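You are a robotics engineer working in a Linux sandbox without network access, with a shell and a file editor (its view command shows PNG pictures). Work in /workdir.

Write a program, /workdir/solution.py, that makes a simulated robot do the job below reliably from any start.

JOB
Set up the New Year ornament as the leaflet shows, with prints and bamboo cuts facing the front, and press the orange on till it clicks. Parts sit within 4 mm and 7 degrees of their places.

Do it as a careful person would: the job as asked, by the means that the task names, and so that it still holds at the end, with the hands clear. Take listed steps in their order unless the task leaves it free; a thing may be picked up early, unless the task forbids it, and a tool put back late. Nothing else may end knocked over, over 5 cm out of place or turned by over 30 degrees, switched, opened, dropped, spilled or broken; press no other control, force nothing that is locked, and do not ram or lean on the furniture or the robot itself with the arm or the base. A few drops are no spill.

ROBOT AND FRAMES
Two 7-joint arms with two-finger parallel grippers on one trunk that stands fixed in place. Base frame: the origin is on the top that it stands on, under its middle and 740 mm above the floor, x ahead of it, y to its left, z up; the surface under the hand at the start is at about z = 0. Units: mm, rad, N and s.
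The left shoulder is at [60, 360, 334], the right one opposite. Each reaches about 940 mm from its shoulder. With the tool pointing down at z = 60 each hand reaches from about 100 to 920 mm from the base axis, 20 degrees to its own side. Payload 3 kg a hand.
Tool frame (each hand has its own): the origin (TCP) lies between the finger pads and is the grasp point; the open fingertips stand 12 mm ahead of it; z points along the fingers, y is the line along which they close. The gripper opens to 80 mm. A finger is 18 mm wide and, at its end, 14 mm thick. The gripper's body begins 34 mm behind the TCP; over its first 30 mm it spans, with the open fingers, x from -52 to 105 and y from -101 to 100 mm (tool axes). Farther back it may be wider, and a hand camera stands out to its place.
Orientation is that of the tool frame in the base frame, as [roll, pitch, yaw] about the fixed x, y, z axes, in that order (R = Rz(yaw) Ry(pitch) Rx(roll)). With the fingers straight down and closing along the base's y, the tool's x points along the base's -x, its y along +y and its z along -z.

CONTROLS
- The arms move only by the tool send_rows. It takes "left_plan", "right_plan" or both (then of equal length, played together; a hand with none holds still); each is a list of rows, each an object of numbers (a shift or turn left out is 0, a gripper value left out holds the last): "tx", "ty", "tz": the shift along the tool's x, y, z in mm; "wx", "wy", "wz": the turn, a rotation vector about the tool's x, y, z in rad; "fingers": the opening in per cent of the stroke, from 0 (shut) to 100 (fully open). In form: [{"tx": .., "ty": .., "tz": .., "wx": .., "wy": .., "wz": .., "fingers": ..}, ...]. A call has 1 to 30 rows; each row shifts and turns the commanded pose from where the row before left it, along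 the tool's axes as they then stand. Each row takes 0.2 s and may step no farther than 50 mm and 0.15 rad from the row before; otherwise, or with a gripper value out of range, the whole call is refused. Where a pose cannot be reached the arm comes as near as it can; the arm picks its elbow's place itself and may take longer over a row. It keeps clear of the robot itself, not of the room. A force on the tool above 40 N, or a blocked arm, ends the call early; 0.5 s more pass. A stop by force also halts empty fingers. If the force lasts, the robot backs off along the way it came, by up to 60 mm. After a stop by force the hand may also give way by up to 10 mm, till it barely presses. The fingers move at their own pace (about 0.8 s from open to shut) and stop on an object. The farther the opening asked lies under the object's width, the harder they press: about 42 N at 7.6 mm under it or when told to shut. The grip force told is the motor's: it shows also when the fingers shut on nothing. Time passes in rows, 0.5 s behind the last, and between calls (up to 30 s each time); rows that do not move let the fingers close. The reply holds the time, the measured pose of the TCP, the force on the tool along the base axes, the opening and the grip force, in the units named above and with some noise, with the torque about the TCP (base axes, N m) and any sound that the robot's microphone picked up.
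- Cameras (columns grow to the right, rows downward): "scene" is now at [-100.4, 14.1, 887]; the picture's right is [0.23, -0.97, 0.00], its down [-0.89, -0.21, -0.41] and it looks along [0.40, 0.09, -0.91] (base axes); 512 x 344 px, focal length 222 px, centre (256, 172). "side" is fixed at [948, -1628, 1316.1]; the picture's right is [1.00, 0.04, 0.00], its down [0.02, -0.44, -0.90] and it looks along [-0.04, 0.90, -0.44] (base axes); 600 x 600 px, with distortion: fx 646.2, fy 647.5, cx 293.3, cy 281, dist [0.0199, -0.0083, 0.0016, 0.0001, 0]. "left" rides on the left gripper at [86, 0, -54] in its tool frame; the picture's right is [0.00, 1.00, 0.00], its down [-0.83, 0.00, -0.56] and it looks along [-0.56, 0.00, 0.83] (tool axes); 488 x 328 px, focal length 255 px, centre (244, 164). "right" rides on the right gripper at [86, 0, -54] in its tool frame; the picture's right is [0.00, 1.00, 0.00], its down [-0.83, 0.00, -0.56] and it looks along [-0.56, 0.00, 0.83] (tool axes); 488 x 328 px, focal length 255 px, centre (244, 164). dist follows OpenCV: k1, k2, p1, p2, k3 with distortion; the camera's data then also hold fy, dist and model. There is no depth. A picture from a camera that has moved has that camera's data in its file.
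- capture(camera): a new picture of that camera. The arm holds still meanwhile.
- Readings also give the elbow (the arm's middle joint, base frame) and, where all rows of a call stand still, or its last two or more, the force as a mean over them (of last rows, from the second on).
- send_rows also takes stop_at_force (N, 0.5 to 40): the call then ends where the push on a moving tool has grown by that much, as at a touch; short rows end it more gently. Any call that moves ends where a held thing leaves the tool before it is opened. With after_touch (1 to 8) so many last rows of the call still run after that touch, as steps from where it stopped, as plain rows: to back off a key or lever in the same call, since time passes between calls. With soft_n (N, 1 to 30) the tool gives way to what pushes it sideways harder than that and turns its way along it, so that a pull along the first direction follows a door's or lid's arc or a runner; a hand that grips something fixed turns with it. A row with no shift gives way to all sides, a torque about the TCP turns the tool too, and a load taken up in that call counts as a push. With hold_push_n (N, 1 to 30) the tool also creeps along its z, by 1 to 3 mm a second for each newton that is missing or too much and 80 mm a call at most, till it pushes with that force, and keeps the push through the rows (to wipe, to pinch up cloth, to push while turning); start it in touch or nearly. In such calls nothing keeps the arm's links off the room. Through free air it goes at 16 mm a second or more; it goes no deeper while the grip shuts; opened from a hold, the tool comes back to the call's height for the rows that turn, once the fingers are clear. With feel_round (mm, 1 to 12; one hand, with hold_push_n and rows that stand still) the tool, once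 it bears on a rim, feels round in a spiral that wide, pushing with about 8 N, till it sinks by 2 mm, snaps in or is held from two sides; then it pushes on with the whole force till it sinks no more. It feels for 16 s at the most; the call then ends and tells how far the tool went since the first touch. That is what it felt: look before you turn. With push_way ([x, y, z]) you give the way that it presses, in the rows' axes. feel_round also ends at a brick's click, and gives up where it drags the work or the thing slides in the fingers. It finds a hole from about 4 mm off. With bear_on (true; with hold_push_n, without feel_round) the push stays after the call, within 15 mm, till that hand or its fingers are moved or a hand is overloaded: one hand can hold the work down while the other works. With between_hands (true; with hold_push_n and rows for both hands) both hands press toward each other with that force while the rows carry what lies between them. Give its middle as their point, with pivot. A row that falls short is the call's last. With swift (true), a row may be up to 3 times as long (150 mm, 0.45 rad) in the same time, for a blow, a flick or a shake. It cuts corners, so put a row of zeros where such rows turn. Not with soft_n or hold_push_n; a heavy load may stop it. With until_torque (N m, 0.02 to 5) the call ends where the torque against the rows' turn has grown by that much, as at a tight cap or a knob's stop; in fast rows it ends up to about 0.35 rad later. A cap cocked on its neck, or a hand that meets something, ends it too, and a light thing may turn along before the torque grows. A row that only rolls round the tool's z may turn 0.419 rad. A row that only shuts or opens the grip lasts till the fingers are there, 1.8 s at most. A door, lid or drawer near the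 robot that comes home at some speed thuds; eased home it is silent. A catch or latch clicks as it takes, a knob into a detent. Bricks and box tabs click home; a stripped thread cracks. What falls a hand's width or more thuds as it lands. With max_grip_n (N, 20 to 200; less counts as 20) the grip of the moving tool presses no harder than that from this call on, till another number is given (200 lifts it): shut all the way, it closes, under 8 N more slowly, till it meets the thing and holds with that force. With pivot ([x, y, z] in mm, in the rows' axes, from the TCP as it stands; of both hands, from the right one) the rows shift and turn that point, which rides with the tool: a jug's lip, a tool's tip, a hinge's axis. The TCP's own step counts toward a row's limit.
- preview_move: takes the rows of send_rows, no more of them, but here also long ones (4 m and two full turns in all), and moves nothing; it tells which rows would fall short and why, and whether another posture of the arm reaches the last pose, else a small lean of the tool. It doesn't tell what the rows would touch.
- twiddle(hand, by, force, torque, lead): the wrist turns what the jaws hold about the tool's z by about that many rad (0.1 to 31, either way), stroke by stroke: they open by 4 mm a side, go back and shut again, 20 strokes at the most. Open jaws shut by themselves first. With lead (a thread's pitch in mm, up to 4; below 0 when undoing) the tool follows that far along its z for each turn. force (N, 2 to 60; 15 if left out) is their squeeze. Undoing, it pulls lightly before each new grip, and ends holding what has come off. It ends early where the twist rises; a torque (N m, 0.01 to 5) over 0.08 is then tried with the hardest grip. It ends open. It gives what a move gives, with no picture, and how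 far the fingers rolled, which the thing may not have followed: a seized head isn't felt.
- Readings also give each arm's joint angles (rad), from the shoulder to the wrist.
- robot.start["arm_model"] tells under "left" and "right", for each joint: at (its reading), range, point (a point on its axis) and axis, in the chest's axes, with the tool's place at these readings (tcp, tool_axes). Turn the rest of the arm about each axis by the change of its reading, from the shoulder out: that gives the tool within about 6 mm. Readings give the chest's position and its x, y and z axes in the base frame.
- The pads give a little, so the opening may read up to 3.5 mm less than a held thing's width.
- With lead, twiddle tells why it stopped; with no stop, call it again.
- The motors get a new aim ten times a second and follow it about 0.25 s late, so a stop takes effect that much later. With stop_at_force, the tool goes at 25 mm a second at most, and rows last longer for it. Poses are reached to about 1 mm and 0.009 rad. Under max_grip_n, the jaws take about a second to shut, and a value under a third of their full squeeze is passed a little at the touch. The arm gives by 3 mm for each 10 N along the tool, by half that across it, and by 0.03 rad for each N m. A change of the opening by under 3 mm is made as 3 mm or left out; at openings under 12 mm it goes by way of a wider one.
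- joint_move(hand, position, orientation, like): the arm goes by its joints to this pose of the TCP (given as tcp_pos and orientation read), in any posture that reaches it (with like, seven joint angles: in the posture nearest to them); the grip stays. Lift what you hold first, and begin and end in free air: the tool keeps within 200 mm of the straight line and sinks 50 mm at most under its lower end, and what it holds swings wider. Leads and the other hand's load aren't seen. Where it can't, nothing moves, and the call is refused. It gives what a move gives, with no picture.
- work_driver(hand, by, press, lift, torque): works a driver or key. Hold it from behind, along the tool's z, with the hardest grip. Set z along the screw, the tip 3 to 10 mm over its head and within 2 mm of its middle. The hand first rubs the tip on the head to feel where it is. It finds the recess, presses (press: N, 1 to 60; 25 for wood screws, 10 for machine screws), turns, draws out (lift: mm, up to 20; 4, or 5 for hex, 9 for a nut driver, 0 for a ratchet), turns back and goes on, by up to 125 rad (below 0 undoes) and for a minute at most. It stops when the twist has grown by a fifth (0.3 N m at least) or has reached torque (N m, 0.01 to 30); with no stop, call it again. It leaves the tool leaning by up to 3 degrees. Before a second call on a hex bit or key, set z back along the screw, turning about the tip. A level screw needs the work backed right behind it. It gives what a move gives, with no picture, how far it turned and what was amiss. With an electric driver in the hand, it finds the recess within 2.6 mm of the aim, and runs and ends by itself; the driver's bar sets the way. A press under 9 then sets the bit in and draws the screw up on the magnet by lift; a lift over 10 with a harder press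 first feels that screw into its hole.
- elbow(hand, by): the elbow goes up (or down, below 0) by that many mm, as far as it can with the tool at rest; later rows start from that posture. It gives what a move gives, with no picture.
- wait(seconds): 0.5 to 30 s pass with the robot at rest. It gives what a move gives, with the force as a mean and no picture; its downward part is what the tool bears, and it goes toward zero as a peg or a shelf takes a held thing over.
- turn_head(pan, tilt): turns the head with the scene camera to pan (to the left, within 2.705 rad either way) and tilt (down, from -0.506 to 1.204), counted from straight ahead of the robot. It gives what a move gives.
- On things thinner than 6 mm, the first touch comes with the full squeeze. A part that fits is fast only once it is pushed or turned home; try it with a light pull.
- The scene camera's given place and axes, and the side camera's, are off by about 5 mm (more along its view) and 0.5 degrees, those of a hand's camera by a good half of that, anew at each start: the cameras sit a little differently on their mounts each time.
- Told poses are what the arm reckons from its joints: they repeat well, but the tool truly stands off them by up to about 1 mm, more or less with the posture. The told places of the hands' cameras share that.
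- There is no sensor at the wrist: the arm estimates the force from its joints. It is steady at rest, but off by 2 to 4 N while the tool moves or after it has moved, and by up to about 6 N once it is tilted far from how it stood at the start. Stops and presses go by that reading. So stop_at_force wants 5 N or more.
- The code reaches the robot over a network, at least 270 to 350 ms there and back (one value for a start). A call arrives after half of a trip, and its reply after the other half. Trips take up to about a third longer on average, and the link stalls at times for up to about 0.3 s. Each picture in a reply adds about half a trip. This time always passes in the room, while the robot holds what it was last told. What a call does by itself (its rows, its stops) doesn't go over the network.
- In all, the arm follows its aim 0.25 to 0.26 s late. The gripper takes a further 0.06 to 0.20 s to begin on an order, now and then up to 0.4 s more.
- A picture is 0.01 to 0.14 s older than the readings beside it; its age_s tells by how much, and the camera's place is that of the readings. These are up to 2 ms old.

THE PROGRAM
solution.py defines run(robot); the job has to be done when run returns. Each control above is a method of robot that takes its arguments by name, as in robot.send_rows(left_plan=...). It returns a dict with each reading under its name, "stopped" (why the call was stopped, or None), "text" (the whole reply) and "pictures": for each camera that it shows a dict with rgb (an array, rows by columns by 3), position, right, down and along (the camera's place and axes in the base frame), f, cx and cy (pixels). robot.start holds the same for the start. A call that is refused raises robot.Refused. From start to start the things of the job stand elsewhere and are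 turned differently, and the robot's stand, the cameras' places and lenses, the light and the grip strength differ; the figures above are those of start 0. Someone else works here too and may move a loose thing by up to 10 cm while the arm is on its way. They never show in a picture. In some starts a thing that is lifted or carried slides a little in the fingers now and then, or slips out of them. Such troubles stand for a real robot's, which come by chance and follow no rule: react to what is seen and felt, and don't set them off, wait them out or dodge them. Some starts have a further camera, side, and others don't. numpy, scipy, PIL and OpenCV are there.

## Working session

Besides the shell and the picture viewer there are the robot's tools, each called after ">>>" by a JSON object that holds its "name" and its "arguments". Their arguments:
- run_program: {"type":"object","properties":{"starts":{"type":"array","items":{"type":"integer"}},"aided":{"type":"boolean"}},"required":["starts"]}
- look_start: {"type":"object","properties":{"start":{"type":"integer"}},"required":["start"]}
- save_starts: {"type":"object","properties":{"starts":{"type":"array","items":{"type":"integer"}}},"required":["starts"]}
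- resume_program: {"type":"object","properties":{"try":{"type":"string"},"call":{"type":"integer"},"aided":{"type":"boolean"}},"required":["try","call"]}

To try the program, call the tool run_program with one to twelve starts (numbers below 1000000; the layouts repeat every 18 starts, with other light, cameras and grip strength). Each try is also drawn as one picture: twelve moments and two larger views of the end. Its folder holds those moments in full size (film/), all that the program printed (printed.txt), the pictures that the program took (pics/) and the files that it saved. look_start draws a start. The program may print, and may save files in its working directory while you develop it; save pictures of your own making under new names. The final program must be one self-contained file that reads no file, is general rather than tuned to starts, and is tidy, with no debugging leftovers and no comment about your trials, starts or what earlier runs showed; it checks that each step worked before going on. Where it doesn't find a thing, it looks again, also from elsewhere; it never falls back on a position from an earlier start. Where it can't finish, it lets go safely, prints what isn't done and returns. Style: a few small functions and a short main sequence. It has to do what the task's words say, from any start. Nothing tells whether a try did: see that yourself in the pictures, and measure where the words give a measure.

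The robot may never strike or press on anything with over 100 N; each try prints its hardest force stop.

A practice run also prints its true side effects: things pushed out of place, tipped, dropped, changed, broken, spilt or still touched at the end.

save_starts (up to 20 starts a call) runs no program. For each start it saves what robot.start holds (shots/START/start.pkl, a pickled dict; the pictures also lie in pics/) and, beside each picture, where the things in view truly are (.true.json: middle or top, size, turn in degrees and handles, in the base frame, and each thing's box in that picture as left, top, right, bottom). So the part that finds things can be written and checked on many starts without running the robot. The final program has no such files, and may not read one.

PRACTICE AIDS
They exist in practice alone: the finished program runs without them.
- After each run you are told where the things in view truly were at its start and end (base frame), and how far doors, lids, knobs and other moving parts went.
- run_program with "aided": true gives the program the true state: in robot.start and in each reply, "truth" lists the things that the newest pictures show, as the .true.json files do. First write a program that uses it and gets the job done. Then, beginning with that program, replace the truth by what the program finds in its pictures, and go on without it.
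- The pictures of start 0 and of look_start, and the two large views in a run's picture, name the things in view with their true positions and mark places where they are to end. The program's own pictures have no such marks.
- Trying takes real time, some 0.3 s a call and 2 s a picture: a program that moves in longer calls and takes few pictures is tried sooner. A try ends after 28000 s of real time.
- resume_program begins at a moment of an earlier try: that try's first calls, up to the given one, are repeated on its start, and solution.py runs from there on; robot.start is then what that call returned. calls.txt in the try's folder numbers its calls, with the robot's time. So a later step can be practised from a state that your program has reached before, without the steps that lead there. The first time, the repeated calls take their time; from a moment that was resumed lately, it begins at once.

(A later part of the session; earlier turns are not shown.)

```bash
cd /workdir; cat o32.txt | cut -c1-420; grep -c . runs/023*/log.txt; grep -E 'TROUBLE|REFUSED|aside|shift|stopped|Trying another' runs/023*/log.txt | grep -v start12 | cut -c6-200
```

```text
runs/014_start0/survey.pkl: board 1.11 e2.4; holder 0.94 e1.1; leafle 1.02 e1.3; tray 1.11 e0.7; foot 1.26 e0.5; large  1.43 e0.5; small  1.34 e0.6; orange 1.34 e0.2; bamboo 1.18 e0.5; bamboo 1.08 e0.4; barrel 1.36 e0.2; tub 1.24 e0.6; tub 1.21 e0.6;  | absent: 0.35 0.17 0.85 0.67 0.19 0.31 0.35 0.21 
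runs/015_start1/survey.pkl: board 1.20 e1.7; holder 1.00 e1.1; leafle 0.96 e0.5; tray 1.15 e1.0; foot 1.19 e0.2; large  1.28 e0.6; small  1.35 e0.7; orange 1.42 e0.4; bamboo 1.09 e0.8; bamboo 1.13 e0.4; barrel 1.20 e0.8; tub 1.29 e0.9; tub 1.25 e0.7;  | absent: 0.22 0.09 0.46 0.72 0.22 0.21 0.27 0.05 
runs/015_start14/survey.pkl: board 0.85 e2.1; holder 0.94 e0.5; leafle 0.84 e0.4; tray 0.12 e796.2; foot 0.85 e0.6; large  1.01 e0.2; small  1.03 e1.3; orange 1.38 e0.6; bamboo 1.09 e0.4; bamboo 1.14 e0.7; barrel 1.21 e0.6; tub 1.30 e0.2; tub 1.25 e0.3;  | absent: 0.24 0.00 0.89 0.55 0.27 0.23 0.31 0.00 
runs/015_start2/survey.pkl: board 1.02 e0.7; holder 1.03 e0.5; leafle 1.09 e0.3; tray 1.09 e0.4; foot 1.22 e0.4; large  1.37 e1.0; small  1.41 e0.7; orange 1.41 e0.6; bamboo 1.15 e0.9; bamboo 1.13 e0.2; barrel 1.16 e0.4; tub 1.30 e0.6; tub 1.35 e1.2;  | absent: 0.32 0.24 0.79 0.87 0.26 0.20 0.43 0.20 
runs/015_start3/survey.pkl: board 0.94 e3.1; holder 1.05 e0.9; leafle 1.16 e1.1; tray 1.02 e0.5; foot 1.25 e1.1; large  1.25 e1.2; small  1.28 e1.4; orange 1.32 e0.6; bamboo 1.22 e0.7; bamboo 1.13 e0.3; barrel 1.15 e0.5; tub 1.33 e1.2; tub 1.26 e0.3;  | absent: 0.06 0.02 0.82 0.85 0.26 0.00 0.09 0.18 
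runs/015_start35/survey.pkl: board 0.92 e2.2; holder 1.05 e0.5; leafle 1.06 e0.6; tray 0.90 e1.3; foot 1.18 e1.9; large  1.31 e0.5; small  1.24 e1.1; orange 1.44 e1.3; bamboo 1.04 e0.3; bamboo 1.12 e0.5; barrel 1.07 e0.3; tub 1.26 e0.4; tub 1.32 e0.1;  | absent: 0.21 0.11 0.74 0.75 0.30 0.16 0.35 0.00 
runs/015_start5/survey.pkl: board 0.97 e1.5; holder 0.92 e0.8; leafle 0.93 e0.5; tray 1.07 e0.3; foot 1.31 e0.9; large  1.24 e0.6; small  1.38 e0.3; orange 1.38 e0.2; bamboo 1.06 e0.5; bamboo 1.08 e0.5; barrel 1.06 e0.9; tub 1.34 e0.2; tub 1.26 e0.3;  | absent: 0.30 0.06 0.80 0.72 0.04 0.10 0.05 0.12 
runs/015_start53/survey.pkl: board 0.96 e1.9; holder 1.08 e0.4; leafle 1.06 e0.7; tray 1.13 e0.5; foot 1.31 e0.4; large  1.31 e1.0; small  1.29 e0.4; orange 1.42 e0.3; bamboo 1.11 e0.8; bamboo 1.19 e0.3; barrel 1.08 e0.9; tub 1.33 e0.2; tub 1.31 e0.3;  | absent: 0.29 0.08 0.82 0.81 0.00 0.11 0.24 0.12 
runs/015_start54/survey.pkl: board 0.98 e6.8; holder 0.91 e1.3; leafle 0.95 e1.2; tray 1.15 e0.5; foot 1.22 e0.4; large  1.41 e0.4; small  1.33 e0.5; orange 1.41 e0.9; bamboo 1.15 e0.6; bamboo 1.00 e0.5; barrel 1.10 e0.5; tub 1.16 e0.5; tub 1.17 e1.0;  | absent: 0.23 0.20 0.68 0.69 0.16 0.10 0.41 0.00 
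runs/023_start0/log.txt:275
runs/023_start1/log.txt:265
runs/023_start11/log.txt:286
runs/023_start12/log.txt:782
runs/023_start13/log.txt:265
runs/023_start14/log.txt:317
runs/023_start16/log.txt:254
runs/023_start2/log.txt:251
runs/023_start3/log.txt:283
runs/023_start5/log.txt:277
runs/023_start7/log.txt:317
runs/023_start8/log.txt:244
023_start0/log.txt:        shift from [236.7 102.4] 134 to [248.9  81.1] 109 force [ 1.9  1.5 -0.6] 
023_start0/log.txt:    stopped: send_rows stopped in row 8 (right hand): the force on the tool changed by as much as was asked; the 
023_start0/log.txt:    REFUSED right from [0.49, 0.91, 0.87, 1.74, -0.37, 0.64, -1.44] to [0.82, 0.89, 0.56, 1.51, -0.26, 0.62, -0.73] other [-1.49, -0.4, -0.01, 1.9, -0.01, 1.5, -0.79] room 1.34
023_start0/log.txt:    REFUSED right from [0.65, 0.9, 0.72, 1.62, -0.33, 0.63, -1.08] to [0.82, 0.89, 0.56, 1.51, -0.26, 0.62, -0.73] other [-1.49, -0.4, -0.01, 1.9, -0.01, 1.5, -0.79] room 1.346
023_start0/log.txt:    REFUSED right from [0.73, 0.9, 0.65, 1.56, -0.31, 0.62, -0.89] to [0.82, 0.89, 0.56, 1.51, -0.26, 0.62, -0.73] other [-1.49, -0.4, -0.01, 1.9, -0.01, 1.5, -0.79] room 1.346
023_start0/log.txt:    REFUSED right from [0.27, -0.1, -0.29, 2.64, -0.13, 2.43, -1.12] to [-0.28, 0.01, -0.39, 2.63, -0.14, 2.83, -0.45] other [-0.32, -0.14, 0.91, 2.29, 0.28, 1.18, -2.71] room 
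023_start0/log.txt:    stopped: joint_move stopped (right hand): the arm was blocked (arm near the robot's body); the commanded pose 
023_start0/log.txt:        TROUBLE the right arm was stopped (right hand): the arm was blocked (arm near the robot's body); the commanded pose is now the measured one c328
023_start0/log.txt:Trying again, as the right arm was stopped (right hand): the arm was blocked (arm near the robot's body); the commanded pose is now the measured one.
023_start0/log.txt:    REFUSED left from [2.31, 0.62, -1.28, 2.21, -1.92, -0.23, -0.53] to [1.71, 0.37, -0.75, 2.1, -1.08, 0.37, -0.34] other [-1.5, -0.4, -0.0, 1.9, 0.0, 1.5, -0.8] room 32.0 loa
023_start0/log.txt:    REFUSED right from [-0.81, 1.01, 1.52, 2.47, -1.23, 2.2, -2.46] to [-0.73, 1.1, 1.82, 2.94, -1.27, 2.03, -3.2] other [-1.49, -0.4, -0.0, 1.9, -0.0, 1.5, -0.79] room 4.00380
023_start0/log.txt:    REFUSED right from [-0.77, 1.08, 1.67, 2.71, -1.26, 2.14, -2.83] to [-0.73, 1.1, 1.82, 2.94, -1.27, 2.03, -3.2] other [-1.49, -0.4, -0.0, 1.9, -0.0, 1.5, -0.79] room 4.0038
023_start0/log.txt:    REFUSED right from [-0.75, 1.12, 1.75, 2.83, -1.28, 2.11, -3.01] to [-0.73, 1.1, 1.82, 2.94, -1.27, 2.03, -3.2] other [-1.49, -0.4, -0.0, 1.9, -0.0, 1.5, -0.79] room 4.0038
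023_start0/log.txt:        TROUBLE joint_move was refused: it found no way there; nothing moved c647
023_start0/log.txt:    REFUSED left from [1.38, 0.76, -0.34, 1.46, -0.12, 0.82, 1.26] to [1.06, 0.76, 0.21, 1.38, -0.48, 0.48, 0.55] other [-1.49, -0.4, -0.0, 1.9, -0.0, 1.5, -0.8] room 7.5044038
023_start0/log.txt:    REFUSED left from [1.22, 0.76, -0.07, 1.42, -0.3, 0.65, 0.91] to [1.06, 0.76, 0.21, 1.38, -0.48, 0.48, 0.55] other [-1.49, -0.4, -0.0, 1.9, -0.0, 1.5, -0.8] room 7.50440383
023_start0/log.txt:    REFUSED left from [1.14, 0.76, 0.07, 1.4, -0.38, 0.56, 0.72] to [1.06, 0.76, 0.21, 1.38, -0.48, 0.48, 0.55] other [-1.49, -0.4, -0.0, 1.9, -0.0, 1.5, -0.8] room 7.504403837
023_start0/log.txt:    REFUSED left from [1.04, 0.76, 0.23, 1.38, -0.51, 0.48, 0.57] to [0.74, 0.76, 0.75, 1.29, -0.84, 0.13, -0.17] other [-1.49, -0.4, -0.0, 1.9, -0.0, 1.5, -0.8] room 30.070497
023_start1/log.txt:    stopped: send_rows stopped in row 4 (right hand): the force on the tool changed by as much as was asked; the 
023_start1/log.txt:        TROUBLE the barrel is not where it was c626
023_start1/log.txt:    REFUSED left from [-1.12, -0.3, 0.23, 2.27, 0.22, 1.29, -1.75] to [-0.89, -0.22, 0.6, 2.64, 0.47, 1.09, -2.72] other [1.52, 0.52, -0.34, 1.81, -0.0, 0.8, 1.4] room 3.796834
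023_start1/log.txt:    REFUSED left from [-1.12, -0.3, 0.23, 2.27, 0.22, 1.29, -1.75] to [-1.01, -0.26, 0.41, 2.46, 0.34, 1.19, -2.24] other [1.52, 0.52, -0.34, 1.81, -0.0, 0.8, 1.4] room 6.76622
023_start1/log.txt:    REFUSED left from [-1.12, -0.3, 0.23, 2.27, 0.22, 1.29, -1.75] to [-1.07, -0.28, 0.32, 2.37, 0.28, 1.24, -1.99] other [1.52, 0.52, -0.34, 1.81, -0.0, 0.8, 1.4] room 8.60312
023_start1/log.txt:    REFUSED left from [-1.1, -0.29, 0.36, 2.37, 0.29, 1.24, -2.0] to [-1.01, -0.26, 0.41, 2.46, 0.34, 1.19, -2.24] other [1.52, 0.52, -0.34, 1.81, -0.0, 0.8, 1.4] room 6.766224
023_start1/log.txt:    REFUSED left from [-1.11, -0.28, 0.51, 2.46, 0.37, 1.2, -2.26] to [-0.89, -0.22, 0.6, 2.64, 0.47, 1.09, -2.72] other [1.52, 0.52, -0.34, 1.81, -0.0, 0.8, 1.4] room 3.796834
023_start1/log.txt:    REFUSED left from [-1.11, -0.28, 0.51, 2.46, 0.37, 1.2, -2.26] to [-1.0, -0.25, 0.55, 2.55, 0.42, 1.15, -2.49] other [1.52, 0.52, -0.34, 1.81, -0.0, 0.8, 1.4] room 6.559458
023_start1/log.txt:    REFUSED left from [-1.11, -0.26, 0.66, 2.54, 0.45, 1.16, -2.52] to [-0.89, -0.22, 0.6, 2.64, 0.47, 1.09, -2.72] other [1.52, 0.52, -0.34, 1.81, -0.0, 0.8, 1.4] room 3.79683
023_start11/log.txt:        shift from [240.3 137.3] -171 to [265.3 137.4] -146 force [-0.8  0.4 -0.1] 
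023_start11/log.txt:    REFUSED left from [2.06, -0.26, -1.12, 2.5, -0.64, 1.88, -0.64] to [2.21, -0.73, -0.97, 2.98, -1.23, 1.62, -0.37] other [-1.5, -0.4, 0.0, 1.9, 0.0, 1.5, -0.8] room 9.08180
023_start11/log.txt:    REFUSED left from [2.04, -0.43, -0.96, 2.74, -0.9, 1.7, -0.54] to [2.21, -0.73, -0.97, 2.98, -1.23, 1.62, -0.37] other [-1.5, -0.4, 0.0, 1.9, 0.0, 1.5, -0.8] room 9.081804
023_start11/log.txt:    REFUSED left from [2.04, -0.52, -0.87, 2.87, -1.04, 1.6, -0.49] to [2.21, -0.73, -0.97, 2.98, -1.23, 1.62, -0.37] other [-1.5, -0.4, 0.0, 1.9, 0.0, 1.5, -0.8] room 9.08180
023_start11/log.txt:    REFUSED left from [2.06, -0.62, -0.82, 2.99, -1.17, 1.5, -0.42] to [2.21, -0.72, -0.96, 2.98, -1.22, 1.62, -0.37] other [-1.5, -0.4, 0.0, 1.9, 0.0, 1.5, -0.8] room 10.0984
023_start11/log.txt:    REFUSED left from [2.06, -0.62, -0.81, 2.99, -1.17, 1.5, -0.42] to [2.21, -0.72, -0.96, 2.98, -1.22, 1.62, -0.37] other [-1.5, -0.4, 0.0, 1.9, 0.0, 1.5, -0.8] room 10.0984
023_start11/log.txt:    REFUSED left from [2.06, -0.62, -0.81, 2.99, -1.17, 1.5, -0.42] to [2.21, -0.72, -0.96, 2.98, -1.22, 1.62, -0.37] other [-1.5, -0.4, 0.0, 1.9, 0.0, 1.5, -0.8] room 10.0984
023_start11/log.txt:    REFUSED right from [1.15, 1.12, 0.02, 0.98, -0.13, 0.52, -2.95] to [1.09, 0.77, 0.12, 1.37, -0.16, 1.0, -1.54] other [-1.49, -0.4, -0.0, 1.9, -0.0, 1.5, -0.8] room 14.8411
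023_start11/log.txt:    REFUSED right from [1.1, 0.95, 0.1, 1.18, -0.17, 0.76, -2.23] to [1.09, 0.77, 0.12, 1.37, -0.16, 1.0, -1.54] other [-1.49, -0.4, -0.0, 1.9, -0.0, 1.5, -0.8] room 14.841100
023_start11/log.txt:Trying another view, as the left arm has no clear way.
023_start11/log.txt:121 c652 t2093 barrel aside to [600. -80.]  miss   
023_start11/log.txt:    REFUSED right from [0.72, 0.02, -0.14, 2.5, 2.61, -0.36, 1.05] to [0.97, 0.21, -0.18, 2.23, 1.69, 0.13, 0.42] other [-1.48, -0.4, -0.01, 1.9, -0.0, 1.5, -0.79] room 32.0 l
023_start11/log.txt:    REFUSED right from [1.16, 0.39, -0.15, 1.95, 0.73, 0.62, -0.19] to [1.47, 0.57, -0.26, 1.68, -0.16, 1.13, -0.84] other [-1.48, -0.4, -0.01, 1.9, -0.0, 1.5, -0.79] room 4.0
023_start11/log.txt:    REFUSED right from [1.25, 0.47, -0.13, 1.82, 0.24, 0.87, -0.49] to [1.47, 0.57, -0.26, 1.68, -0.16, 1.13, -0.84] other [-1.48, -0.4, -0.01, 1.9, -0.0, 1.5, -0.79] room 4.0
023_start11/log.txt:    REFUSED right from [1.35, 0.52, -0.19, 1.74, 0.04, 1.0, -0.66] to [1.47, 0.57, -0.26, 1.68, -0.16, 1.13, -0.84] other [-1.48, -0.4, -0.01, 1.9, -0.0, 1.5, -0.79] room 4.01
023_start11/log.txt:    REFUSED right from [1.41, 0.57, -0.19, 1.67, -0.19, 1.14, -0.82] to [1.47, 0.57, -0.26, 1.68, -0.16, 1.13, -0.84] other [-1.48, -0.4, -0.01, 1.9, -0.0, 1.5, -0.79] room 4.
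023_start11/log.txt:    REFUSED right from [1.41, 0.57, -0.19, 1.67, -0.19, 1.14, -0.82] to [1.47, 0.57, -0.26, 1.68, -0.16, 1.13, -0.84] other [-1.48, -0.4, -0.01, 1.9, -0.0, 1.5, -0.79] room 4.
023_start11/log.txt:    REFUSED right from [1.41, 0.57, -0.19, 1.67, -0.19, 1.14, -0.82] to [1.47, 0.57, -0.26, 1.68, -0.16, 1.13, -0.84] other [-1.48, -0.4, -0.01, 1.9, -0.0, 1.5, -0.79] room 4.
023_start13/log.txt:    REFUSED left from [-0.01, -0.35, -0.69, 2.72, -2.09, -0.01, 1.01] to [0.57, -0.31, -0.87, 2.97, -2.46, -0.32, 1.15] other [0.6, 0.5, 0.42, 1.9, 0.1, 0.98, -2.24] room 8.92
023_start13/log.txt:    REFUSED left from [0.25, -0.34, -0.78, 2.88, -2.15, -0.16, 0.93] to [0.57, -0.31, -0.87, 2.97, -2.46, -0.32, 1.15] other [0.6, 0.5, 0.42, 1.9, 0.1, 0.98, -2.24] room 9.053
023_start13/log.txt:    REFUSED left from [0.38, -0.32, -0.81, 2.93, -2.29, -0.25, 1.02] to [0.57, -0.31, -0.87, 2.97, -2.46, -0.32, 1.15] other [0.6, 0.5, 0.42, 1.9, 0.1, 0.98, -2.24] room 9.053
023_start13/log.txt:        TROUBLE the tray is not where it was c211
023_start13/log.txt:    REFUSED right from [1.18, 1.05, 0.01, 1.12, -0.19, 0.47, -2.84] to [1.29, 0.71, -0.11, 1.52, -0.18, 0.72, -2.13] other [-1.49, -0.4, -0.0, 1.9, -0.0, 1.5, -0.8] room 8.131
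023_start13/log.txt:    REFUSED right from [1.18, 1.05, 0.01, 1.12, -0.19, 0.47, -2.84] to [1.23, 0.88, -0.05, 1.32, -0.18, 0.59, -2.48] other [-1.49, -0.4, -0.0, 1.9, -0.0, 1.5, -0.8] room -1.09
023_start13/log.txt:    REFUSED right from [1.22, 0.96, -0.04, 1.22, -0.17, 0.53, -2.66] to [1.23, 0.88, -0.05, 1.32, -0.18, 0.59, -2.48] other [-1.49, -0.4, -0.0, 1.9, -0.0, 1.5, -0.8] room -1.0
023_start13/log.txt:    REFUSED right from [0.78, 0.03, -0.21, 2.5, 2.6, -0.37, 1.09] to [1.04, 0.17, -0.26, 2.32, 1.63, -0.03, 0.17] other [-1.49, -0.4, -0.01, 1.9, -0.0, 1.5, -0.8] room 32.0 lo
023_start13/log.txt:    REFUSED right from [0.9, 0.1, -0.22, 2.4, 2.13, -0.2, 0.61] to [1.04, 0.17, -0.26, 2.32, 1.63, -0.03, 0.17] other [-1.49, -0.4, -0.01, 1.9, -0.0, 1.5, -0.8] room 32.0 load
023_start13/log.txt:    REFUSED right from [1.06, 0.17, -0.28, 2.32, 1.63, -0.02, 0.17] to [1.3, 0.31, -0.3, 2.14, 0.66, 0.31, -0.75] other [-1.49, -0.4, -0.01, 1.9, -0.0, 1.5, -0.8] room 10.0774
023_start13/log.txt:    REFUSED right from [1.56, 0.54, -0.33, 1.97, -0.31, 0.56, -1.64] to [1.5, 0.41, -0.21, 1.99, 0.14, 0.65, -1.21] other [-0.69, -0.29, 0.56, 2.8, 0.61, 0.99, -2.7] room 6.69
023_start13/log.txt:    REFUSED right from [1.52, 0.47, -0.27, 1.98, -0.09, 0.62, -1.42] to [1.5, 0.41, -0.21, 1.99, 0.14, 0.65, -1.21] other [-0.69, -0.29, 0.56, 2.8, 0.61, 0.99, -2.7] room 6.69
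023_start13/log.txt:    REFUSED right from [1.47, 0.44, -0.2, 1.99, -0.01, 0.64, -1.29] to [1.5, 0.41, -0.21, 1.99, 0.14, 0.65, -1.21] other [-0.69, -0.29, 0.56, 2.8, 0.61, 0.99, -2.7] room 6.695
023_start14/log.txt:        TROUBLE the large mochi is not where it was c249
023_start14/log.txt:        TROUBLE the large mochi is not where it was c277
023_start14/log.txt:        TROUBLE the large mochi is not where it was c306
023_start14/log.txt:        TROUBLE the large mochi is not where it was c335
023_start14/log.txt:        TROUBLE the large mochi is not where it was c363
023_start14/log.txt:        TROUBLE the large mochi is not where it was c391
023_start14/log.txt:    stopped: send_rows stopped in row 9 (right hand): the force on the tool changed by as much as was asked; the 
023_start14/log.txt: 95 c650 t1903 bamboo aside to [240.  80.]  miss   
023_start14/log.txt:Trying another view, as the left arm has no clear way.
023_start14/log.txt:Trying another view, as the right arm has no clear way.
023_start14/log.txt:        TROUBLE the barrel is not where it was c877
023_start14/log.txt:        TROUBLE the plaque is not where it was c1009
023_start16/log.txt:    REFUSED left from [0.87, -0.14, -0.09, 2.08, -1.74, -0.03, -1.79] to [0.29, 0.44, 0.5, 1.85, -1.12, -0.2, -1.89] other [-1.49, -0.4, -0.0, 1.9, -0.0, 1.5, -0.79] room 32.0
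023_start16/log.txt:    REFUSED right from [-0.26, -0.68, 1.44, 2.65, -2.21, -0.34, 0.04] to [0.23, -0.24, 0.95, 2.31, -1.59, 0.2, -0.18] other [-1.49, -0.4, -0.0, 1.9, -0.01, 1.5, -0.79] room 32
023_start16/log.txt:    REFUSED left from [-1.03, -0.17, 0.29, 2.14, 0.13, 1.29, -1.7] to [-0.61, 0.07, 0.62, 2.36, 0.28, 1.09, -2.61] other [1.2, 0.63, 0.0, 1.61, -0.37, 1.31, -0.6] room 8.46660
023_start16/log.txt:    REFUSED left from [-1.03, -0.17, 0.29, 2.14, 0.13, 1.29, -1.7] to [-0.82, -0.05, 0.45, 2.25, 0.21, 1.19, -2.15] other [1.2, 0.63, 0.0, 1.61, -0.37, 1.31, -0.6] room 7.0401
023_start16/log.txt:    REFUSED left from [-0.91, -0.1, 0.35, 2.19, 0.16, 1.24, -1.92] to [-0.82, -0.05, 0.45, 2.25, 0.21, 1.19, -2.15] other [1.2, 0.63, 0.0, 1.61, -0.37, 1.31, -0.6] room 7.4978
023_start16/log.txt:    REFUSED left from [-0.78, -0.05, 0.42, 2.25, 0.2, 1.19, -2.15] to [-0.61, 0.07, 0.62, 2.36, 0.28, 1.09, -2.61] other [1.2, 0.63, 0.0, 1.61, -0.37, 1.31, -0.6] room 8.46660
023_start16/log.txt:    REFUSED left from [-0.78, -0.05, 0.42, 2.25, 0.2, 1.19, -2.15] to [-0.7, 0.01, 0.52, 2.31, 0.24, 1.14, -2.38] other [1.2, 0.63, 0.0, 1.61, -0.37, 1.31, -0.6] room 7.445372
023_start2/log.txt:Trying another view, as the left arm has no clear way.
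023_start2/log.txt:Trying another view, as the left arm has no clear way.
023_start3/log.txt:        shift from [418.4  36.9] 2 to [396.8  49. ] 2 force [ 1.9 -1.4 -1.1] 
023_start3/log.txt:        TROUBLE the tub is not where it was c440
023_start3/log.txt:    REFUSED right from [0.22, 0.29, 1.03, 2.31, -0.13, 0.31, -1.15] to [0.64, -0.11, 0.63, 2.13, 0.28, -0.2, -0.64] other [-1.51, -0.4, 0.01, 1.9, 0.0, 1.5, -0.8] room 13.05986
023_start3/log.txt:    stopped: send_rows stopped in row 6 (left hand): the force on the tool changed by as much as was asked; the c
023_start3/log.txt:    stopped: send_rows stopped in row 5 (left hand): the force on the tool changed by as much as was asked; the c
023_start3/log.txt:    stopped: send_rows stopped in row 4 (left hand): the force on the tool changed by as much as was asked; the c
023_start3/log.txt:    stopped: send_rows stopped in row 4 (left hand): the force on the tool changed by as much as was asked; the c
023_start5/log.txt:    stopped: send_rows stopped in row 5 (right hand): the force on the tool changed by as much as was asked; the 
023_start5/log.txt:    stopped: send_rows stopped in row 9 (right hand): the force on the tool changed by as much as was asked; the 
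023_start5/log.txt:119 c638 t2119 barrel aside to [400. 240.]  miss   
023_start5/log.txt:    REFUSED left from [1.77, -0.77, 1.04, 2.56, 0.95, 1.88, -1.22] to [1.64, -1.45, 1.45, 2.65, 0.51, 2.4, -1.05] other [-1.49, -0.4, -0.0, 1.9, -0.0, 1.5, -0.8] room 9.3124455
023_start5/log.txt:    REFUSED left from [1.72, -1.07, 1.23, 2.61, 0.72, 2.12, -1.1] to [1.64, -1.45, 1.45, 2.65, 0.51, 2.4, -1.05] other [-1.49, -0.4, -0.0, 1.9, -0.0, 1.5, -0.8] room 9.31244556
023_start5/log.txt:    REFUSED left from [1.7, -1.18, 1.32, 2.64, 0.6, 2.22, -1.01] to [1.64, -1.45, 1.45, 2.65, 0.51, 2.4, -1.05] other [-1.49, -0.4, -0.0, 1.9, -0.0, 1.5, -0.8] room 9.312445563
023_start5/log.txt:        TROUBLE joint_move was refused: it found no way there; nothing moved c648
023_start5/log.txt:124 c673 t2201 barrel aside to [400. 240.]  miss   
023_start7/log.txt:    REFUSED left from [-0.73, 0.7, 1.89, 2.88, -1.0, 0.91, -3.17] to [-1.34, 0.98, 1.66, 2.92, -1.03, 0.96, -1.43] other [-1.49, -0.4, -0.01, 1.9, -0.0, 1.5, -0.8] room 11.9071
023_start7/log.txt:    REFUSED left from [-0.73, 0.7, 1.89, 2.88, -1.0, 0.91, -3.17] to [-1.04, 0.84, 1.77, 2.9, -1.02, 0.93, -2.3] other [-1.49, -0.4, -0.01, 1.9, -0.0, 1.5, -0.8] room 16.917056
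023_start7/log.txt:    REFUSED left from [-0.87, 0.8, 1.82, 2.88, -1.03, 0.95, -2.72] to [-1.04, 0.84, 1.77, 2.9, -1.02, 0.93, -2.3] other [-1.49, -0.4, -0.01, 1.9, -0.0, 1.5, -0.8] room 16.91705
023_start7/log.txt:    REFUSED left from [-1.06, 0.78, 1.81, 2.91, -0.97, 0.88, -2.33] to [-1.34, 0.98, 1.66, 2.92, -1.03, 0.96, -1.43] other [-1.49, -0.4, -0.01, 1.9, -0.0, 1.5, -0.8] room 11.90
023_start7/log.txt:    REFUSED left from [-1.06, 0.78, 1.81, 2.91, -0.97, 0.88, -2.33] to [-1.2, 0.88, 1.73, 2.91, -1.0, 0.92, -1.88] other [-1.49, -0.4, -0.01, 1.9, -0.0, 1.5, -0.8] room 13.5223
023_start7/log.txt:    REFUSED left from [-1.25, 0.75, 1.8, 2.93, -0.89, 0.82, -1.96] to [-1.34, 0.98, 1.66, 2.92, -1.03, 0.96, -1.43] other [-1.49, -0.4, -0.01, 1.9, -0.0, 1.5, -0.8] room 11.907
023_start7/log.txt:Trying another view, as joint_move was refused: it found no way there; nothing moved.
023_start7/log.txt:        shift from [165.7 121.3] -84 to [275.6 121.4] -84 force [-0.6 -0.1  0.1] 
023_start7/log.txt:    REFUSED right from [0.82, 0.68, 0.37, 1.53, -0.73, 0.76, -0.23] to [0.68, 1.19, 0.95, 1.19, -0.88, 1.04, -0.37] other [-1.5, -0.4, 0.0, 1.9, 0.0, 1.5, -0.8] room 4.01695991
023_start7/log.txt:    REFUSED right from [0.75, 0.94, 0.66, 1.36, -0.81, 0.9, -0.3] to [0.68, 1.19, 0.95, 1.19, -0.88, 1.04, -0.37] other [-1.5, -0.4, 0.0, 1.9, 0.0, 1.5, -0.8] room 4.0169599106
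023_start7/log.txt:    REFUSED right from [0.73, 1.05, 0.78, 1.27, -0.82, 0.96, -0.35] to [0.68, 1.19, 0.95, 1.19, -0.88, 1.04, -0.37] other [-1.5, -0.4, 0.0, 1.9, 0.0, 1.5, -0.8] room 4.01695991
023_start7/log.txt:    REFUSED right from [1.86, -0.74, -0.2, 1.94, 2.73, -0.45, -0.91] to [0.54, -0.81, 0.13, 2.3, 0.8, 0.57, 0.59] other [-0.42, 1.18, 1.83, 2.01, -0.94, 1.85, -2.51] room 23.60
023_start7/log.txt:    REFUSED left from [1.05, -0.14, -0.13, 2.47, 1.4, 0.15, -2.6] to [1.48, -0.78, -0.98, 2.88, 2.44, -0.43, -3.31] other [-1.5, -0.4, 0.0, 1.9, -0.0, 1.5, -0.8] room 13.892364
023_start7/log.txt:    REFUSED left from [1.05, -0.14, -0.13, 2.47, 1.4, 0.15, -2.6] to [1.27, -0.46, -0.56, 2.67, 1.92, -0.14, -2.96] other [-1.5, -0.4, 0.0, 1.9, -0.0, 1.5, -0.8] room 32.0 load
023_start7/log.txt:        TROUBLE the left arm has no clear way c597
023_start7/log.txt:        TROUBLE the left arm has no clear way c598
023_start7/log.txt:        TROUBLE the left arm has no clear way c599
023_start7/log.txt:    REFUSED left from [-0.19, 0.12, 1.2, 1.85, 0.36, 0.62, 0.13] to [-0.87, -0.42, 1.72, 1.82, 0.11, 0.4, -0.88] other [-1.5, -0.4, -0.0, 1.9, 0.0, 1.5, -0.8] room 32.0 load ba
023_start7/log.txt:        TROUBLE the left arm has no clear way c661
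023_start7/log.txt:        TROUBLE the left arm has no clear way c661
023_start7/log.txt:        TROUBLE the left arm has no clear way c661
023_start7/log.txt:    stopped: send_rows stopped in row 9 (left hand): the force on the tool changed by as much as was asked; the c
023_start7/log.txt:    REFUSED left from [-1.13, -0.51, 0.31, 2.41, 0.34, 1.36, -1.8] to [-0.84, -0.63, 0.68, 2.92, 0.71, 1.23, -2.84] other [1.6, 0.3, -0.27, 2.16, -0.14, 0.64, -1.79] room 5.860
023_start7/log.txt:    REFUSED left from [-0.91, -0.55, 0.42, 2.66, 0.48, 1.28, -2.29] to [-0.84, -0.63, 0.68, 2.92, 0.71, 1.23, -2.84] other [1.6, 0.3, -0.27, 2.16, -0.14, 0.64, -1.79] room 6.65
023_start7/log.txt:    REFUSED left from [-0.8, -0.56, 0.48, 2.8, 0.56, 1.23, -2.54] to [-0.84, -0.63, 0.68, 2.92, 0.71, 1.23, -2.84] other [1.6, 0.3, -0.27, 2.16, -0.14, 0.64, -1.79] room 6.6558
023_start8/log.txt:Trying another view, as the left arm has no clear way.
```

```bash
cd /workdir && grep -vE 'guesses|survey' runs/023_start12/log.txt | awk '/tub/{f=1} f' | cut -c1-170 | head -120
```

```text
        find tub 1.35 [[  -0.    -0.     1. ]
 [ 158.2 -235.3   -0. ]] 
        find tub 1.13 [[  -0.     0.     1. ]
 [ 548.5 -236.7   -0. ]] 
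  2 c82 t798 bamboo aside to [600. 520.]  miss   
  3 c90 t827 bamboo take merit 1.27 l0.99/238 miss  err [-1.3  1.9  0.2] yaw -0 tilt 0/0 
  4 c93 t831 bamboo take merit 1.23 l0.95/212 miss  err [-1.4  1.9 -0. ] yaw -1 tilt 0/0 
  5 c96 t835 bamboo take merit 1.25 l0.89/254 miss  err [-1.5  1.7 -0.3] yaw -1 tilt 0/0 
  6 c97 t837 bamboo gripped left 19.4 of 20.8 pitch 60 cost 19  miss   
  7 c106 t857 bamboo watch merit 1.37 l0.98/222 miss [  0.9 120.3   0.7   0.3] err [ 0.7  1.3 -0.5] yaw -1 tilt 1/1 slip [-0.  0.  0.  0.  0.  0.]
  8 c115 t880 bamboo watch merit 1.18 l0.99/214 r0.73/66 miss [ 0.4 20.   0.1  0.1] err [ 0.7  1.3 -0.8] yaw -1 tilt 0/0 slip [-0.   0.   0.1  0.   0.  -0. ]
  9 c119 t888 bamboo watch merit 1.25 l0.99/216 r0.72/65 miss [0.2 4.3 0.2 0.2] err [-0.2  1.2 -0.4] yaw -1 tilt 0/0 slip [-0.1  0.   0.1  0.   0.   0. ]
 10 c121 t892 bamboo inserted False [0.7 2.  1.7]  miss   
 11 c124 t896 bamboo watch merit 1.26 l0.99/216 r0.71/65 miss [0.4 1.  0.2 0.2] err [ 0.8  1.4 -0.7] yaw -1 tilt 0/0 slip [-0.1  0.   0.1 -0.   0.  -0. ]
 12 c130 t903 bamboo verify merit 1.23 l0.98/253 r0.78/82 miss [0.7 0.3 0.7 0.2] err [0.5 1.4 0.6] yaw -1 tilt 1/0 
 13 c141 t1120 board take merit 1.40 l0.93/414 miss  err [ 0.9  0.9 -0.9] yaw 0 tilt 0/0 
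 14 c144 t1124 board take merit 1.33 l0.87/304 miss  err [ 0.9  0.6 -0.8] yaw 0 tilt 0/0 
 15 c147 t1128 board take merit 1.28 l0.93/82 miss  err [ 1.   0.6 -0.5] yaw 0 tilt 0/0 
 16 c148 t1130 board gripped left 45.4 of 45.6 pitch 0 cost 15  miss   
        shift from [254.9 -70.4] -6 to [ 276.4 -108.4] -18 force [-1.2  0.6  0. ] 
        find board 1.38 [[   0.     0.     1. ]
 [ 270.6 -119.6   -0. ]] 
 17 c165 t1163 board found again merit 1.27 l0.74/574 l0.82/604 miss  err [-1.4 -1.  -1. ] yaw 0 tilt 0/0 
 18 c171 t1171 foot take merit 1.05 l0.79/378 miss  err [-1.2 -2.3  0.8] yaw 0 tilt 0/0 
 19 c174 t1176 foot take merit -0.49 l0.10/411 miss  err [-63.   21.6   1.1] yaw -5 tilt 0/0 
        TROUBLE the foot is not where it was c174
Trying again, as the foot is not where it was.
        find foot 1.04 [[  0.    0.    1. ]
 [374.2  69.    0. ]] 
 20 c188 t1195 foot found again merit 0.87 l0.53/279 l0.74/277 miss  err [-0.4 -2.1  0. ] yaw -1 tilt 0/0 
 21 c192 t1202 foot take merit 1.07 l0.86/378 miss  err [-1.  -1.5  0.7] yaw -1 tilt 0/0 
 22 c195 t1206 foot take merit 1.02 l0.87/396 miss  err [-0.6 -1.6  1.8] yaw -1 tilt 0/0 
 23 c198 t1210 foot take merit 0.98 l0.67/327 miss  err [-0.5 -1.4  1.7] yaw -1 tilt 0/0 
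 24 c199 t1212 foot gripped left 54.0 of 54.0 pitch -10 cost 4  miss   
 25 c204 t1225 foot watch merit 0.59 l0.62/300 miss [  0.8 105.3   0.2   0. ] err [-1.3 -1.1  1.3] yaw 0 tilt 0/0 slip [0. 0. 0. 0. 0. 0.]
 26 c210 t1247 foot watch merit 1.15 l0.77/302 r0.88/142 miss [ 0.2 25.3  0.2  0.1] err [-0.4 -1.2  0.3] yaw 0 tilt 0/0 slip [ 0.   0.   0.   0.   0.1 -0. ]
 27 c214 t1257 foot watch merit 1.13 l0.79/304 r0.90/139 miss [ 0.4 11.2  0.2  0. ] err [-0.4 -0.4  0.2] yaw 0 tilt 0/0 slip [ 0.  -0.   0.  -0.   0.1  0. ]
 28 c216 t1264 foot inserted False [0.2 0.4 0.2]  miss   
 29 c219 t1271 foot watch merit 0.99 l0.78/303 r0.86/133 miss [0.1 0.5 0.2 0.2] err [ 0.4 -1.1  0.5] yaw 0 tilt 0/0 slip [ 0.  -0.   0.  -0.   0.1  0. ]
 30 c225 t1280 foot verify merit 1.20 l0.96/500 r0.92/239 miss [0.6 0.5 0.2 0.2] err [ 0.2 -1.3  0.5] yaw 0 tilt 0/0 
 31 c238 t1300 screen take merit 1.49 r1.00/995 miss  err [ 0.7 -0.  -0.6] yaw 0 tilt 0/0 
 32 c241 t1304 screen take merit 1.37 r1.00/479 miss  err [ 0.7 -0.3 -0.6] yaw 0 tilt 0/0 
 33 c244 t1307 screen take merit 1.22 r0.99/487 miss  err [ 0.7 -0.8 -0.8] yaw 0 tilt 0/0 
 34 c245 t1309 screen gripped right 4.0 of 4.0 pitch 10 cost 5  miss   
 35 c256 t1350 screen watch merit 0.65 r1.00/128 miss [  0.6 106.2   0.2   0.1] err [ 1.1 -0.  -0.4] yaw 0 tilt 0/0 slip [ 0.  0. -0.  0.  0.  0.]
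 36 c262 t1370 screen watch merit 0.53 r0.95/98 l1.00/66 miss [ 0.7 38.7  0.2  0.1] err [ 1.  -0.6  0.2] yaw 0 tilt 0/0 slip [ 0.3  0.   0.   0.  -0.1  0. ]
 37 c266 t1385 screen watch merit 0.63 r1.00/79 l1.00/59 miss [ 0.4 22.2  0.2  0.1] err [ 1.3 -0.3 -0.4] yaw 0 tilt 0/0 slip [ 0.6  0.   0.   0.  -0.2  0. ]
 38 c268 t1396 screen inserted False [-1.   1.5  2. ]  miss   
 39 c271 t1402 screen watch merit 0.74 r0.88/32 l1.00/62 miss [0.2 0.5 0.3 0.1] err [ 0.6  0.  -0.1] yaw 0 tilt 0/0 slip [ 0.7  0.   0.1  0.  -0.2  0. ]
 40 c277 t1414 screen verify merit 0.81 r0.89/819 l0.99/79 miss [ 0.7 -0.1  3.6  0. ] err [ 0.3  0.1 -0.7] yaw 0 tilt 4/3 
 41 c286 t1441 tray take merit 1.13 l0.87/712 miss  err [ 1.  -0.6  0.7] yaw 0 tilt 0/0 
 42 c289 t1444 tray take merit 1.15 l0.84/645 miss  err [ 0.8 -0.9  1.1] yaw 0 tilt 0/0 
 43 c292 t1448 tray take merit 1.02 l0.80/450 miss  err [ 0.7 -1.   1. ] yaw 0 tilt 0/0 
 44 c293 t1449 tray gripped left 2.2 of 3.0 pitch 0 cost 12  miss   
 45 c303 t1474 tray watch merit 1.33 l0.87/434 miss [ 0.5 89.5  0.   0. ] err [ 0.4 -0.4  0.7] yaw -0 tilt 0/0 slip [-0.  0.  0.  0.  0.  0.]
 46 c309 t1498 tray watch merit 1.35 l0.91/443 r0.87/359 miss [ 0.7 27.7  0.   0.2] err [1.3 0.4 0.9] yaw -0 tilt 0/0 slip [ 0.  0. -0.  0. -0.  0.]
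 47 c313 t1511 tray watch merit 1.30 l0.92/469 r0.90/327 miss [ 1.6 11.1  0.1  0.1] err [ 0.7 -0.1  0.3] yaw -0 tilt 0/0 slip [-0.  0.  0.  0. -0.  0.]
 48 c317 t1524 tray watch merit 1.18 l0.90/471 r0.69/325 miss [ 1.7 11.5  0.   0.1] err [-0.4 -0.4 -0.3] yaw -0 tilt 0/0 slip [-0.1  0.   0.1  0.  -0.   0. ]
 49 c321 t1541 tray watch merit 1.14 l0.90/472 r0.52/327 miss [ 1.6 11.3  0.1  0. ] err [-0.4 -0.1 -0.5] yaw 0 tilt 0/0 slip [-0.1  0.   0.1  0.  -0.   0. ]
    stopped: send_rows stopped in row 8 (left hand): the force on the tool changed by as much as was asked; the c
 50 c323 t1550 tray inserted True [-0.8 -0.7  2.1]  miss   
 51 c326 t1559 tray watch merit 1.22 l0.95/458 r0.62/333 miss [0.7 6.5 1.2 0.1] err [-0.3  0.1 -1.3] yaw -0 tilt 1/1 slip [-0.1  0.   0.1  0.  -0.2  0. ]
 52 c331 t1571 tray watch merit 1.15 l0.91/464 r0.64/329 miss [0.9 8.9 0.9 0.1] err [-0.1  0.3 -0.9] yaw -0 tilt 1/1 slip [-0.1  0.   0.1  0.  -0.3  0. ]
 53 c335 t1580 tray watch merit 1.20 l0.96/466 r0.48/324 miss [ 1.3 10.6  0.3  0.1] err [-1.1  0.5 -1.2] yaw -0 tilt 0/0 slip [-0.   0.   0.1  0.  -0.3  0. ]
    stopped: send_rows stopped in row 8 (left hand): the force on the tool changed by as much as was asked; the c
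 54 c337 t1587 tray inserted True [-0.6 -0.6  2. ]  miss   
 55 c340 t1593 tray watch merit 1.10 l0.94/463 r0.46/333 miss [1.  6.5 0.8 0.1] err [-0.1  0.6 -1.3] yaw -0 tilt 1/1 slip [-0.   0.   0.1  0.  -0.4  0. ]
 56 c345 t1604 tray watch merit 1.19 l0.94/464 r0.50/328 miss [1.2 9.5 0.5 0.1] err [-0.7 -0.1 -0.3] yaw -0 tilt 1/1 slip [-0.   0.   0.1  0.  -0.4  0. ]
 57 c349 t1614 tray watch merit 1.11 l0.95/468 r0.46/320 miss [ 1.2 10.4  0.7  0. ] err [-1.1 -0.1 -0.4] yaw -0 tilt 1/1 slip [-0.   0.   0.1  0.  -0.4  0. ]
    stopped: send_rows stopped in row 8 (left hand): the force on the tool changed by as much as was asked; the c
 58 c351 t1620 tray inserted True [-0.3 -0.4  2.9]  miss   
 59 c354 t1627 tray watch merit 1.09 l0.95/463 r0.41/319 miss [0.8 7.2 0.8 0.1] err [-1.5 -0.  -0.5] yaw -0 tilt 1/1 slip [ 0.   0.  -0.1  0.  -0.4  0. ]
 60 c359 t1639 tray watch merit 1.13 l0.90/464 r0.47/319 miss [ 0.6 10.   0.4  0.1] err [-1.1 -0.1 -0.8] yaw -0 tilt 0/0 slip [ 0.   0.  -0.   0.  -0.5  0. ]
    stopped: send_rows stopped in row 8 (left hand): the force on the tool changed by as much as was asked; the c
 61 c361 t1646 tray inserted True [-0.8 -1.4  0.9]  miss   
 62 c364 t1653 tray watch merit 1.18 l0.94/456 r0.54/332 miss [1.  6.5 0.5 0. ] err [-0.6  0.5 -1.3] yaw -0 tilt 1/1 slip [ 0.   0.  -0.   0.  -0.5  0. ]
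 63 c369 t1666 tray watch merit 1.16 l0.96/461 r0.69/324 miss [0.7 9.1 0.3 0.1] err [ 0.2 -0.2 -0.7] yaw -0 tilt 0/0 slip [ 0.   0.  -0.   0.  -0.6  0. ]
 64 c373 t1675 tray watch merit 1.25 l0.96/466 r0.65/330 miss [ 0.9 10.1  0.5  0.2] err [-0.1 -0.2 -0.7] yaw -0 tilt 0/1 slip [-0.   0.  -0.   0.  -0.6  0. ]
    stopped: send_rows stopped in row 8 (left hand): the force on the tool changed by as much as was asked; the c
 65 c375 t1683 tray inserted True [-0.2 -0.5  1.7]  miss   
 66 c378 t1690 tray watch merit 1.23 l0.94/447 r0.79/335 miss [1.3 6.9 1.1 0.1] err [ 0.6  0.6 -0.9] yaw -0 tilt 1/1 slip [-0.   0.  -0.   0.  -0.8  0. ]
 67 c383 t1701 tray watch merit 1.35 l0.93/457 r0.88/328 miss [0.7 9.  1.2 0.2] err [ 0.5 -0.2 -0.8] yaw -0 tilt 1/1 slip [-0.   0.  -0.   0.  -0.8  0. ]
 68 c387 t1712 tray watch merit 1.27 l0.90/463 r0.87/323 miss [ 0.5 10.4  0.5  0.2] err [ 0.5 -0.2 -0.4] yaw -0 tilt 0/1 slip [-0.1  0.   0.   0.  -0.8  0. ]
    stopped: send_rows stopped in row 8 (left hand): the force on the tool changed by as much as was asked; the c
 69 c389 t1720 tray inserted True [-1.8 -0.4  2.7]  miss   
 70 c392 t1726 tray watch merit 1.27 l0.91/459 r0.83/339 miss [1.9 6.9 0.2 0.2] err [0.5 0.4 0.1] yaw -0 tilt 0/0 slip [-0.   0.   0.   0.  -0.9  0. ]
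        TROUBLE the tray does not go into its place c393
Trying again, as the tray does not go into its place.
 71 c400 t1745 tray watch merit 1.32 l0.87/429 miss [ 4.4 89.1  0.1  0. ] err [ 1.6 -0.5 -0.7] yaw -0 tilt 0/0 slip [ 0.   0.  -0.1  0.  -0.8  0. ]
 72 c407 t1764 tray watch merit 1.29 l0.88/437 r0.84/354 miss [ 0.7 27.9  0.1  0.2] err [ 0.8 -0.1  0.1] yaw -0 tilt 0/0 slip [ 0.1  0.  -0.2  0.  -0.8  0. ]
 73 c411 t1775 tray watch merit 1.40 l0.96/457 r0.91/322 miss [ 1.2 11.7  0.2  0.1] err [ 0.4 -0.4 -0.1] yaw -0 tilt 0/0 slip [ 0.1  0.  -0.2  0.  -0.8  0. ]
 74 c413 t1783 tray inserted False [-0.8  0.1  2.4]  miss   
 75 c416 t1792 tray watch merit 1.22 l0.93/464 r0.88/330 miss [0.5 0.9 0.2 0.2] err [ 1.3 -0.3  0.1] yaw -0 tilt 0/0 slip [ 0.1  0.  -0.2  0.  -0.8  0. ]
 76 c422 t1805 tray verify merit 1.45 l0.96/787 r0.95/536 miss [0.5 0.6 0.1 0.3] err [ 0.9  0.2 -0.2] yaw 0 tilt 0/0 
 77 c433 t1825 large mochi take merit 1.31 r0.92/103 miss  err [-0.9  1.  -0. ] yaw 0 tilt 0/0 
 78 c436 t1830 large mochi take merit 1.26 r0.82/182 miss  err [-0.8  1.2  0.3] yaw -0 tilt 0/0 
 79 c439 t1834 large mochi take merit 0.98 r0.51/227 miss  err [-0.8  1.2  0.4] yaw 0 tilt 0/0 
 80 c440 t1836 large mochi gripped right 55.6 of 58.0 pitch -10 cost 8  miss   
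    REFUSED right from [-1.16, 0.67, 1.58, 2.65, -1.26, 0.72, -0.32] to [-1.26, 1.08, 1.64, 2.91, -1.31, 0.94, -0.37] other [-1.5, -0.4, 0.0, 1.9, 0.0, 1.5, -0.8] room 3.
    REFUSED right from [-1.21, 0.86, 1.61, 2.78, -1.28, 0.82, -0.35] to [-1.26, 1.08, 1.64, 2.91, -1.31, 0.94, -0.37] other [-1.5, -0.4, 0.0, 1.9, 0.0, 1.5, -0.8] room 3.
    REFUSED right from [-1.21, 0.86, 1.61, 2.78, -1.28, 0.82, -0.35] to [-1.24, 0.97, 1.62, 2.84, -1.3, 0.88, -0.36] other [-1.5, -0.4, 0.0, 1.9, 0.0, 1.5, -0.8] room -1.
        TROUBLE joint_move was refused: it found no way there; nothing moved c452
Trying again, as joint_move was refused: it found no way there; nothing moved.
    REFUSED right from [-1.34, 0.62, 1.77, 2.88, -1.0, 0.58, -0.54] to [-1.59, 0.44, 1.94, 2.58, -1.6, 1.06, 0.81] other [-1.5, -0.4, -0.0, 1.9, 0.0, 1.5, -0.8] room 32.0
    REFUSED right from [-1.34, 0.62, 1.77, 2.88, -1.0, 0.58, -0.54] to [-1.47, 0.53, 1.85, 2.73, -1.3, 0.82, 0.13] other [-1.5, -0.4, -0.0, 1.9, 0.0, 1.5, -0.8] room 17.8
    REFUSED right from [1.23, -0.83, -0.87, 2.82, -1.07, 1.01, -0.85] to [1.88, -1.08, -1.51, 2.91, -1.31, 0.94, -0.37] other [-1.5, -0.4, -0.0, 1.9, 0.0, 1.5, -0.8] room
    REFUSED right from [1.52, -0.89, -1.16, 2.87, -1.14, 0.92, -0.64] to [1.88, -1.08, -1.51, 2.91, -1.31, 0.94, -0.37] other [-1.5, -0.4, -0.0, 1.9, 0.0, 1.5, -0.8] room
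    REFUSED right from [1.67, -0.92, -1.3, 2.9, -1.19, 0.87, -0.52] to [1.88, -1.08, -1.51, 2.91, -1.31, 0.94, -0.37] other [-1.5, -0.4, -0.0, 1.9, 0.0, 1.5, -0.8] room 4
        TROUBLE joint_move was refused: it found no way there; nothing moved c469
Trying again, as joint_move was refused: it found no way there; nothing moved.
    REFUSED right from [1.77, -0.64, -1.32, 2.96, -0.96, 0.56, -0.58] to [1.82, -0.77, -1.41, 2.94, -1.1, 0.67, -0.49] other [-1.5, -0.4, -0.0, 1.9, 0.0, 1.5, -0.8] room 
    REFUSED right from [1.77, -0.64, -1.32, 2.96, -0.96, 0.56, -0.58] to [1.8, -0.71, -1.36, 2.95, -1.03, 0.61, -0.53] other [-1.5, -0.4, -0.0, 1.9, 0.0, 1.5, -0.8] room 
    REFUSED right from [1.76, -0.64, -1.32, 2.96, -0.95, 0.55, -0.58] to [1.8, -0.71, -1.36, 2.95, -1.03, 0.61, -0.53] other [-1.5, -0.4, -0.0, 1.9, 0.0, 1.5, -0.8] room 
    REFUSED right from [1.76, -0.64, -1.31, 2.96, -0.95, 0.55, -0.59] to [1.82, -0.77, -1.41, 2.94, -1.1, 0.67, -0.49] other [-1.5, -0.4, -0.0, 1.9, 0.0, 1.5, -0.8] room 
    REFUSED right from [1.76, -0.66, -1.32, 2.96, -0.97, 0.57, -0.57] to [1.82, -0.77, -1.41, 2.94, -1.1, 0.67, -0.49] other [-1.5, -0.4, -0.0, 1.9, 0.0, 1.5, -0.8] room 
 81 c480 t1925 large mochi watch merit 1.26 r0.81/261 miss [ 1.  57.5  0.1  0. ] err [0.6 1.2 0.1] yaw -0 tilt 0/0 slip [ 0. -0.  0.  0.  0.  0.]
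    REFUSED right from [1.76, -0.63, -1.32, 2.96, -0.95, 0.55, -0.58] to [1.83, -0.77, -1.41, 2.94, -1.1, 0.67, -0.49] other [-1.5, -0.4, -0.0, 1.9, 0.0, 1.5, -0.8] room 
    REFUSED right from [1.76, -0.63, -1.32, 2.96, -0.95, 0.55, -0.58] to [1.8, -0.7, -1.36, 2.95, -1.03, 0.61, -0.54] other [-1.5, -0.4, -0.0, 1.9, 0.0, 1.5, -0.8] room 4
    REFUSED right from [1.76, -0.64, -1.31, 2.96, -0.95, 0.55, -0.58] to [1.8, -0.7, -1.36, 2.95, -1.03, 0.61, -0.54] other [-1.5, -0.4, -0.0, 1.9, 0.0, 1.5, -0.8] room 4
    REFUSED right from [1.76, -0.64, -1.31, 2.96, -0.95, 0.55, -0.58] to [1.83, -0.77, -1.41, 2.94, -1.1, 0.67, -0.49] other [-1.5, -0.4, -0.0, 1.9, 0.0, 1.5, -0.8] room 
```

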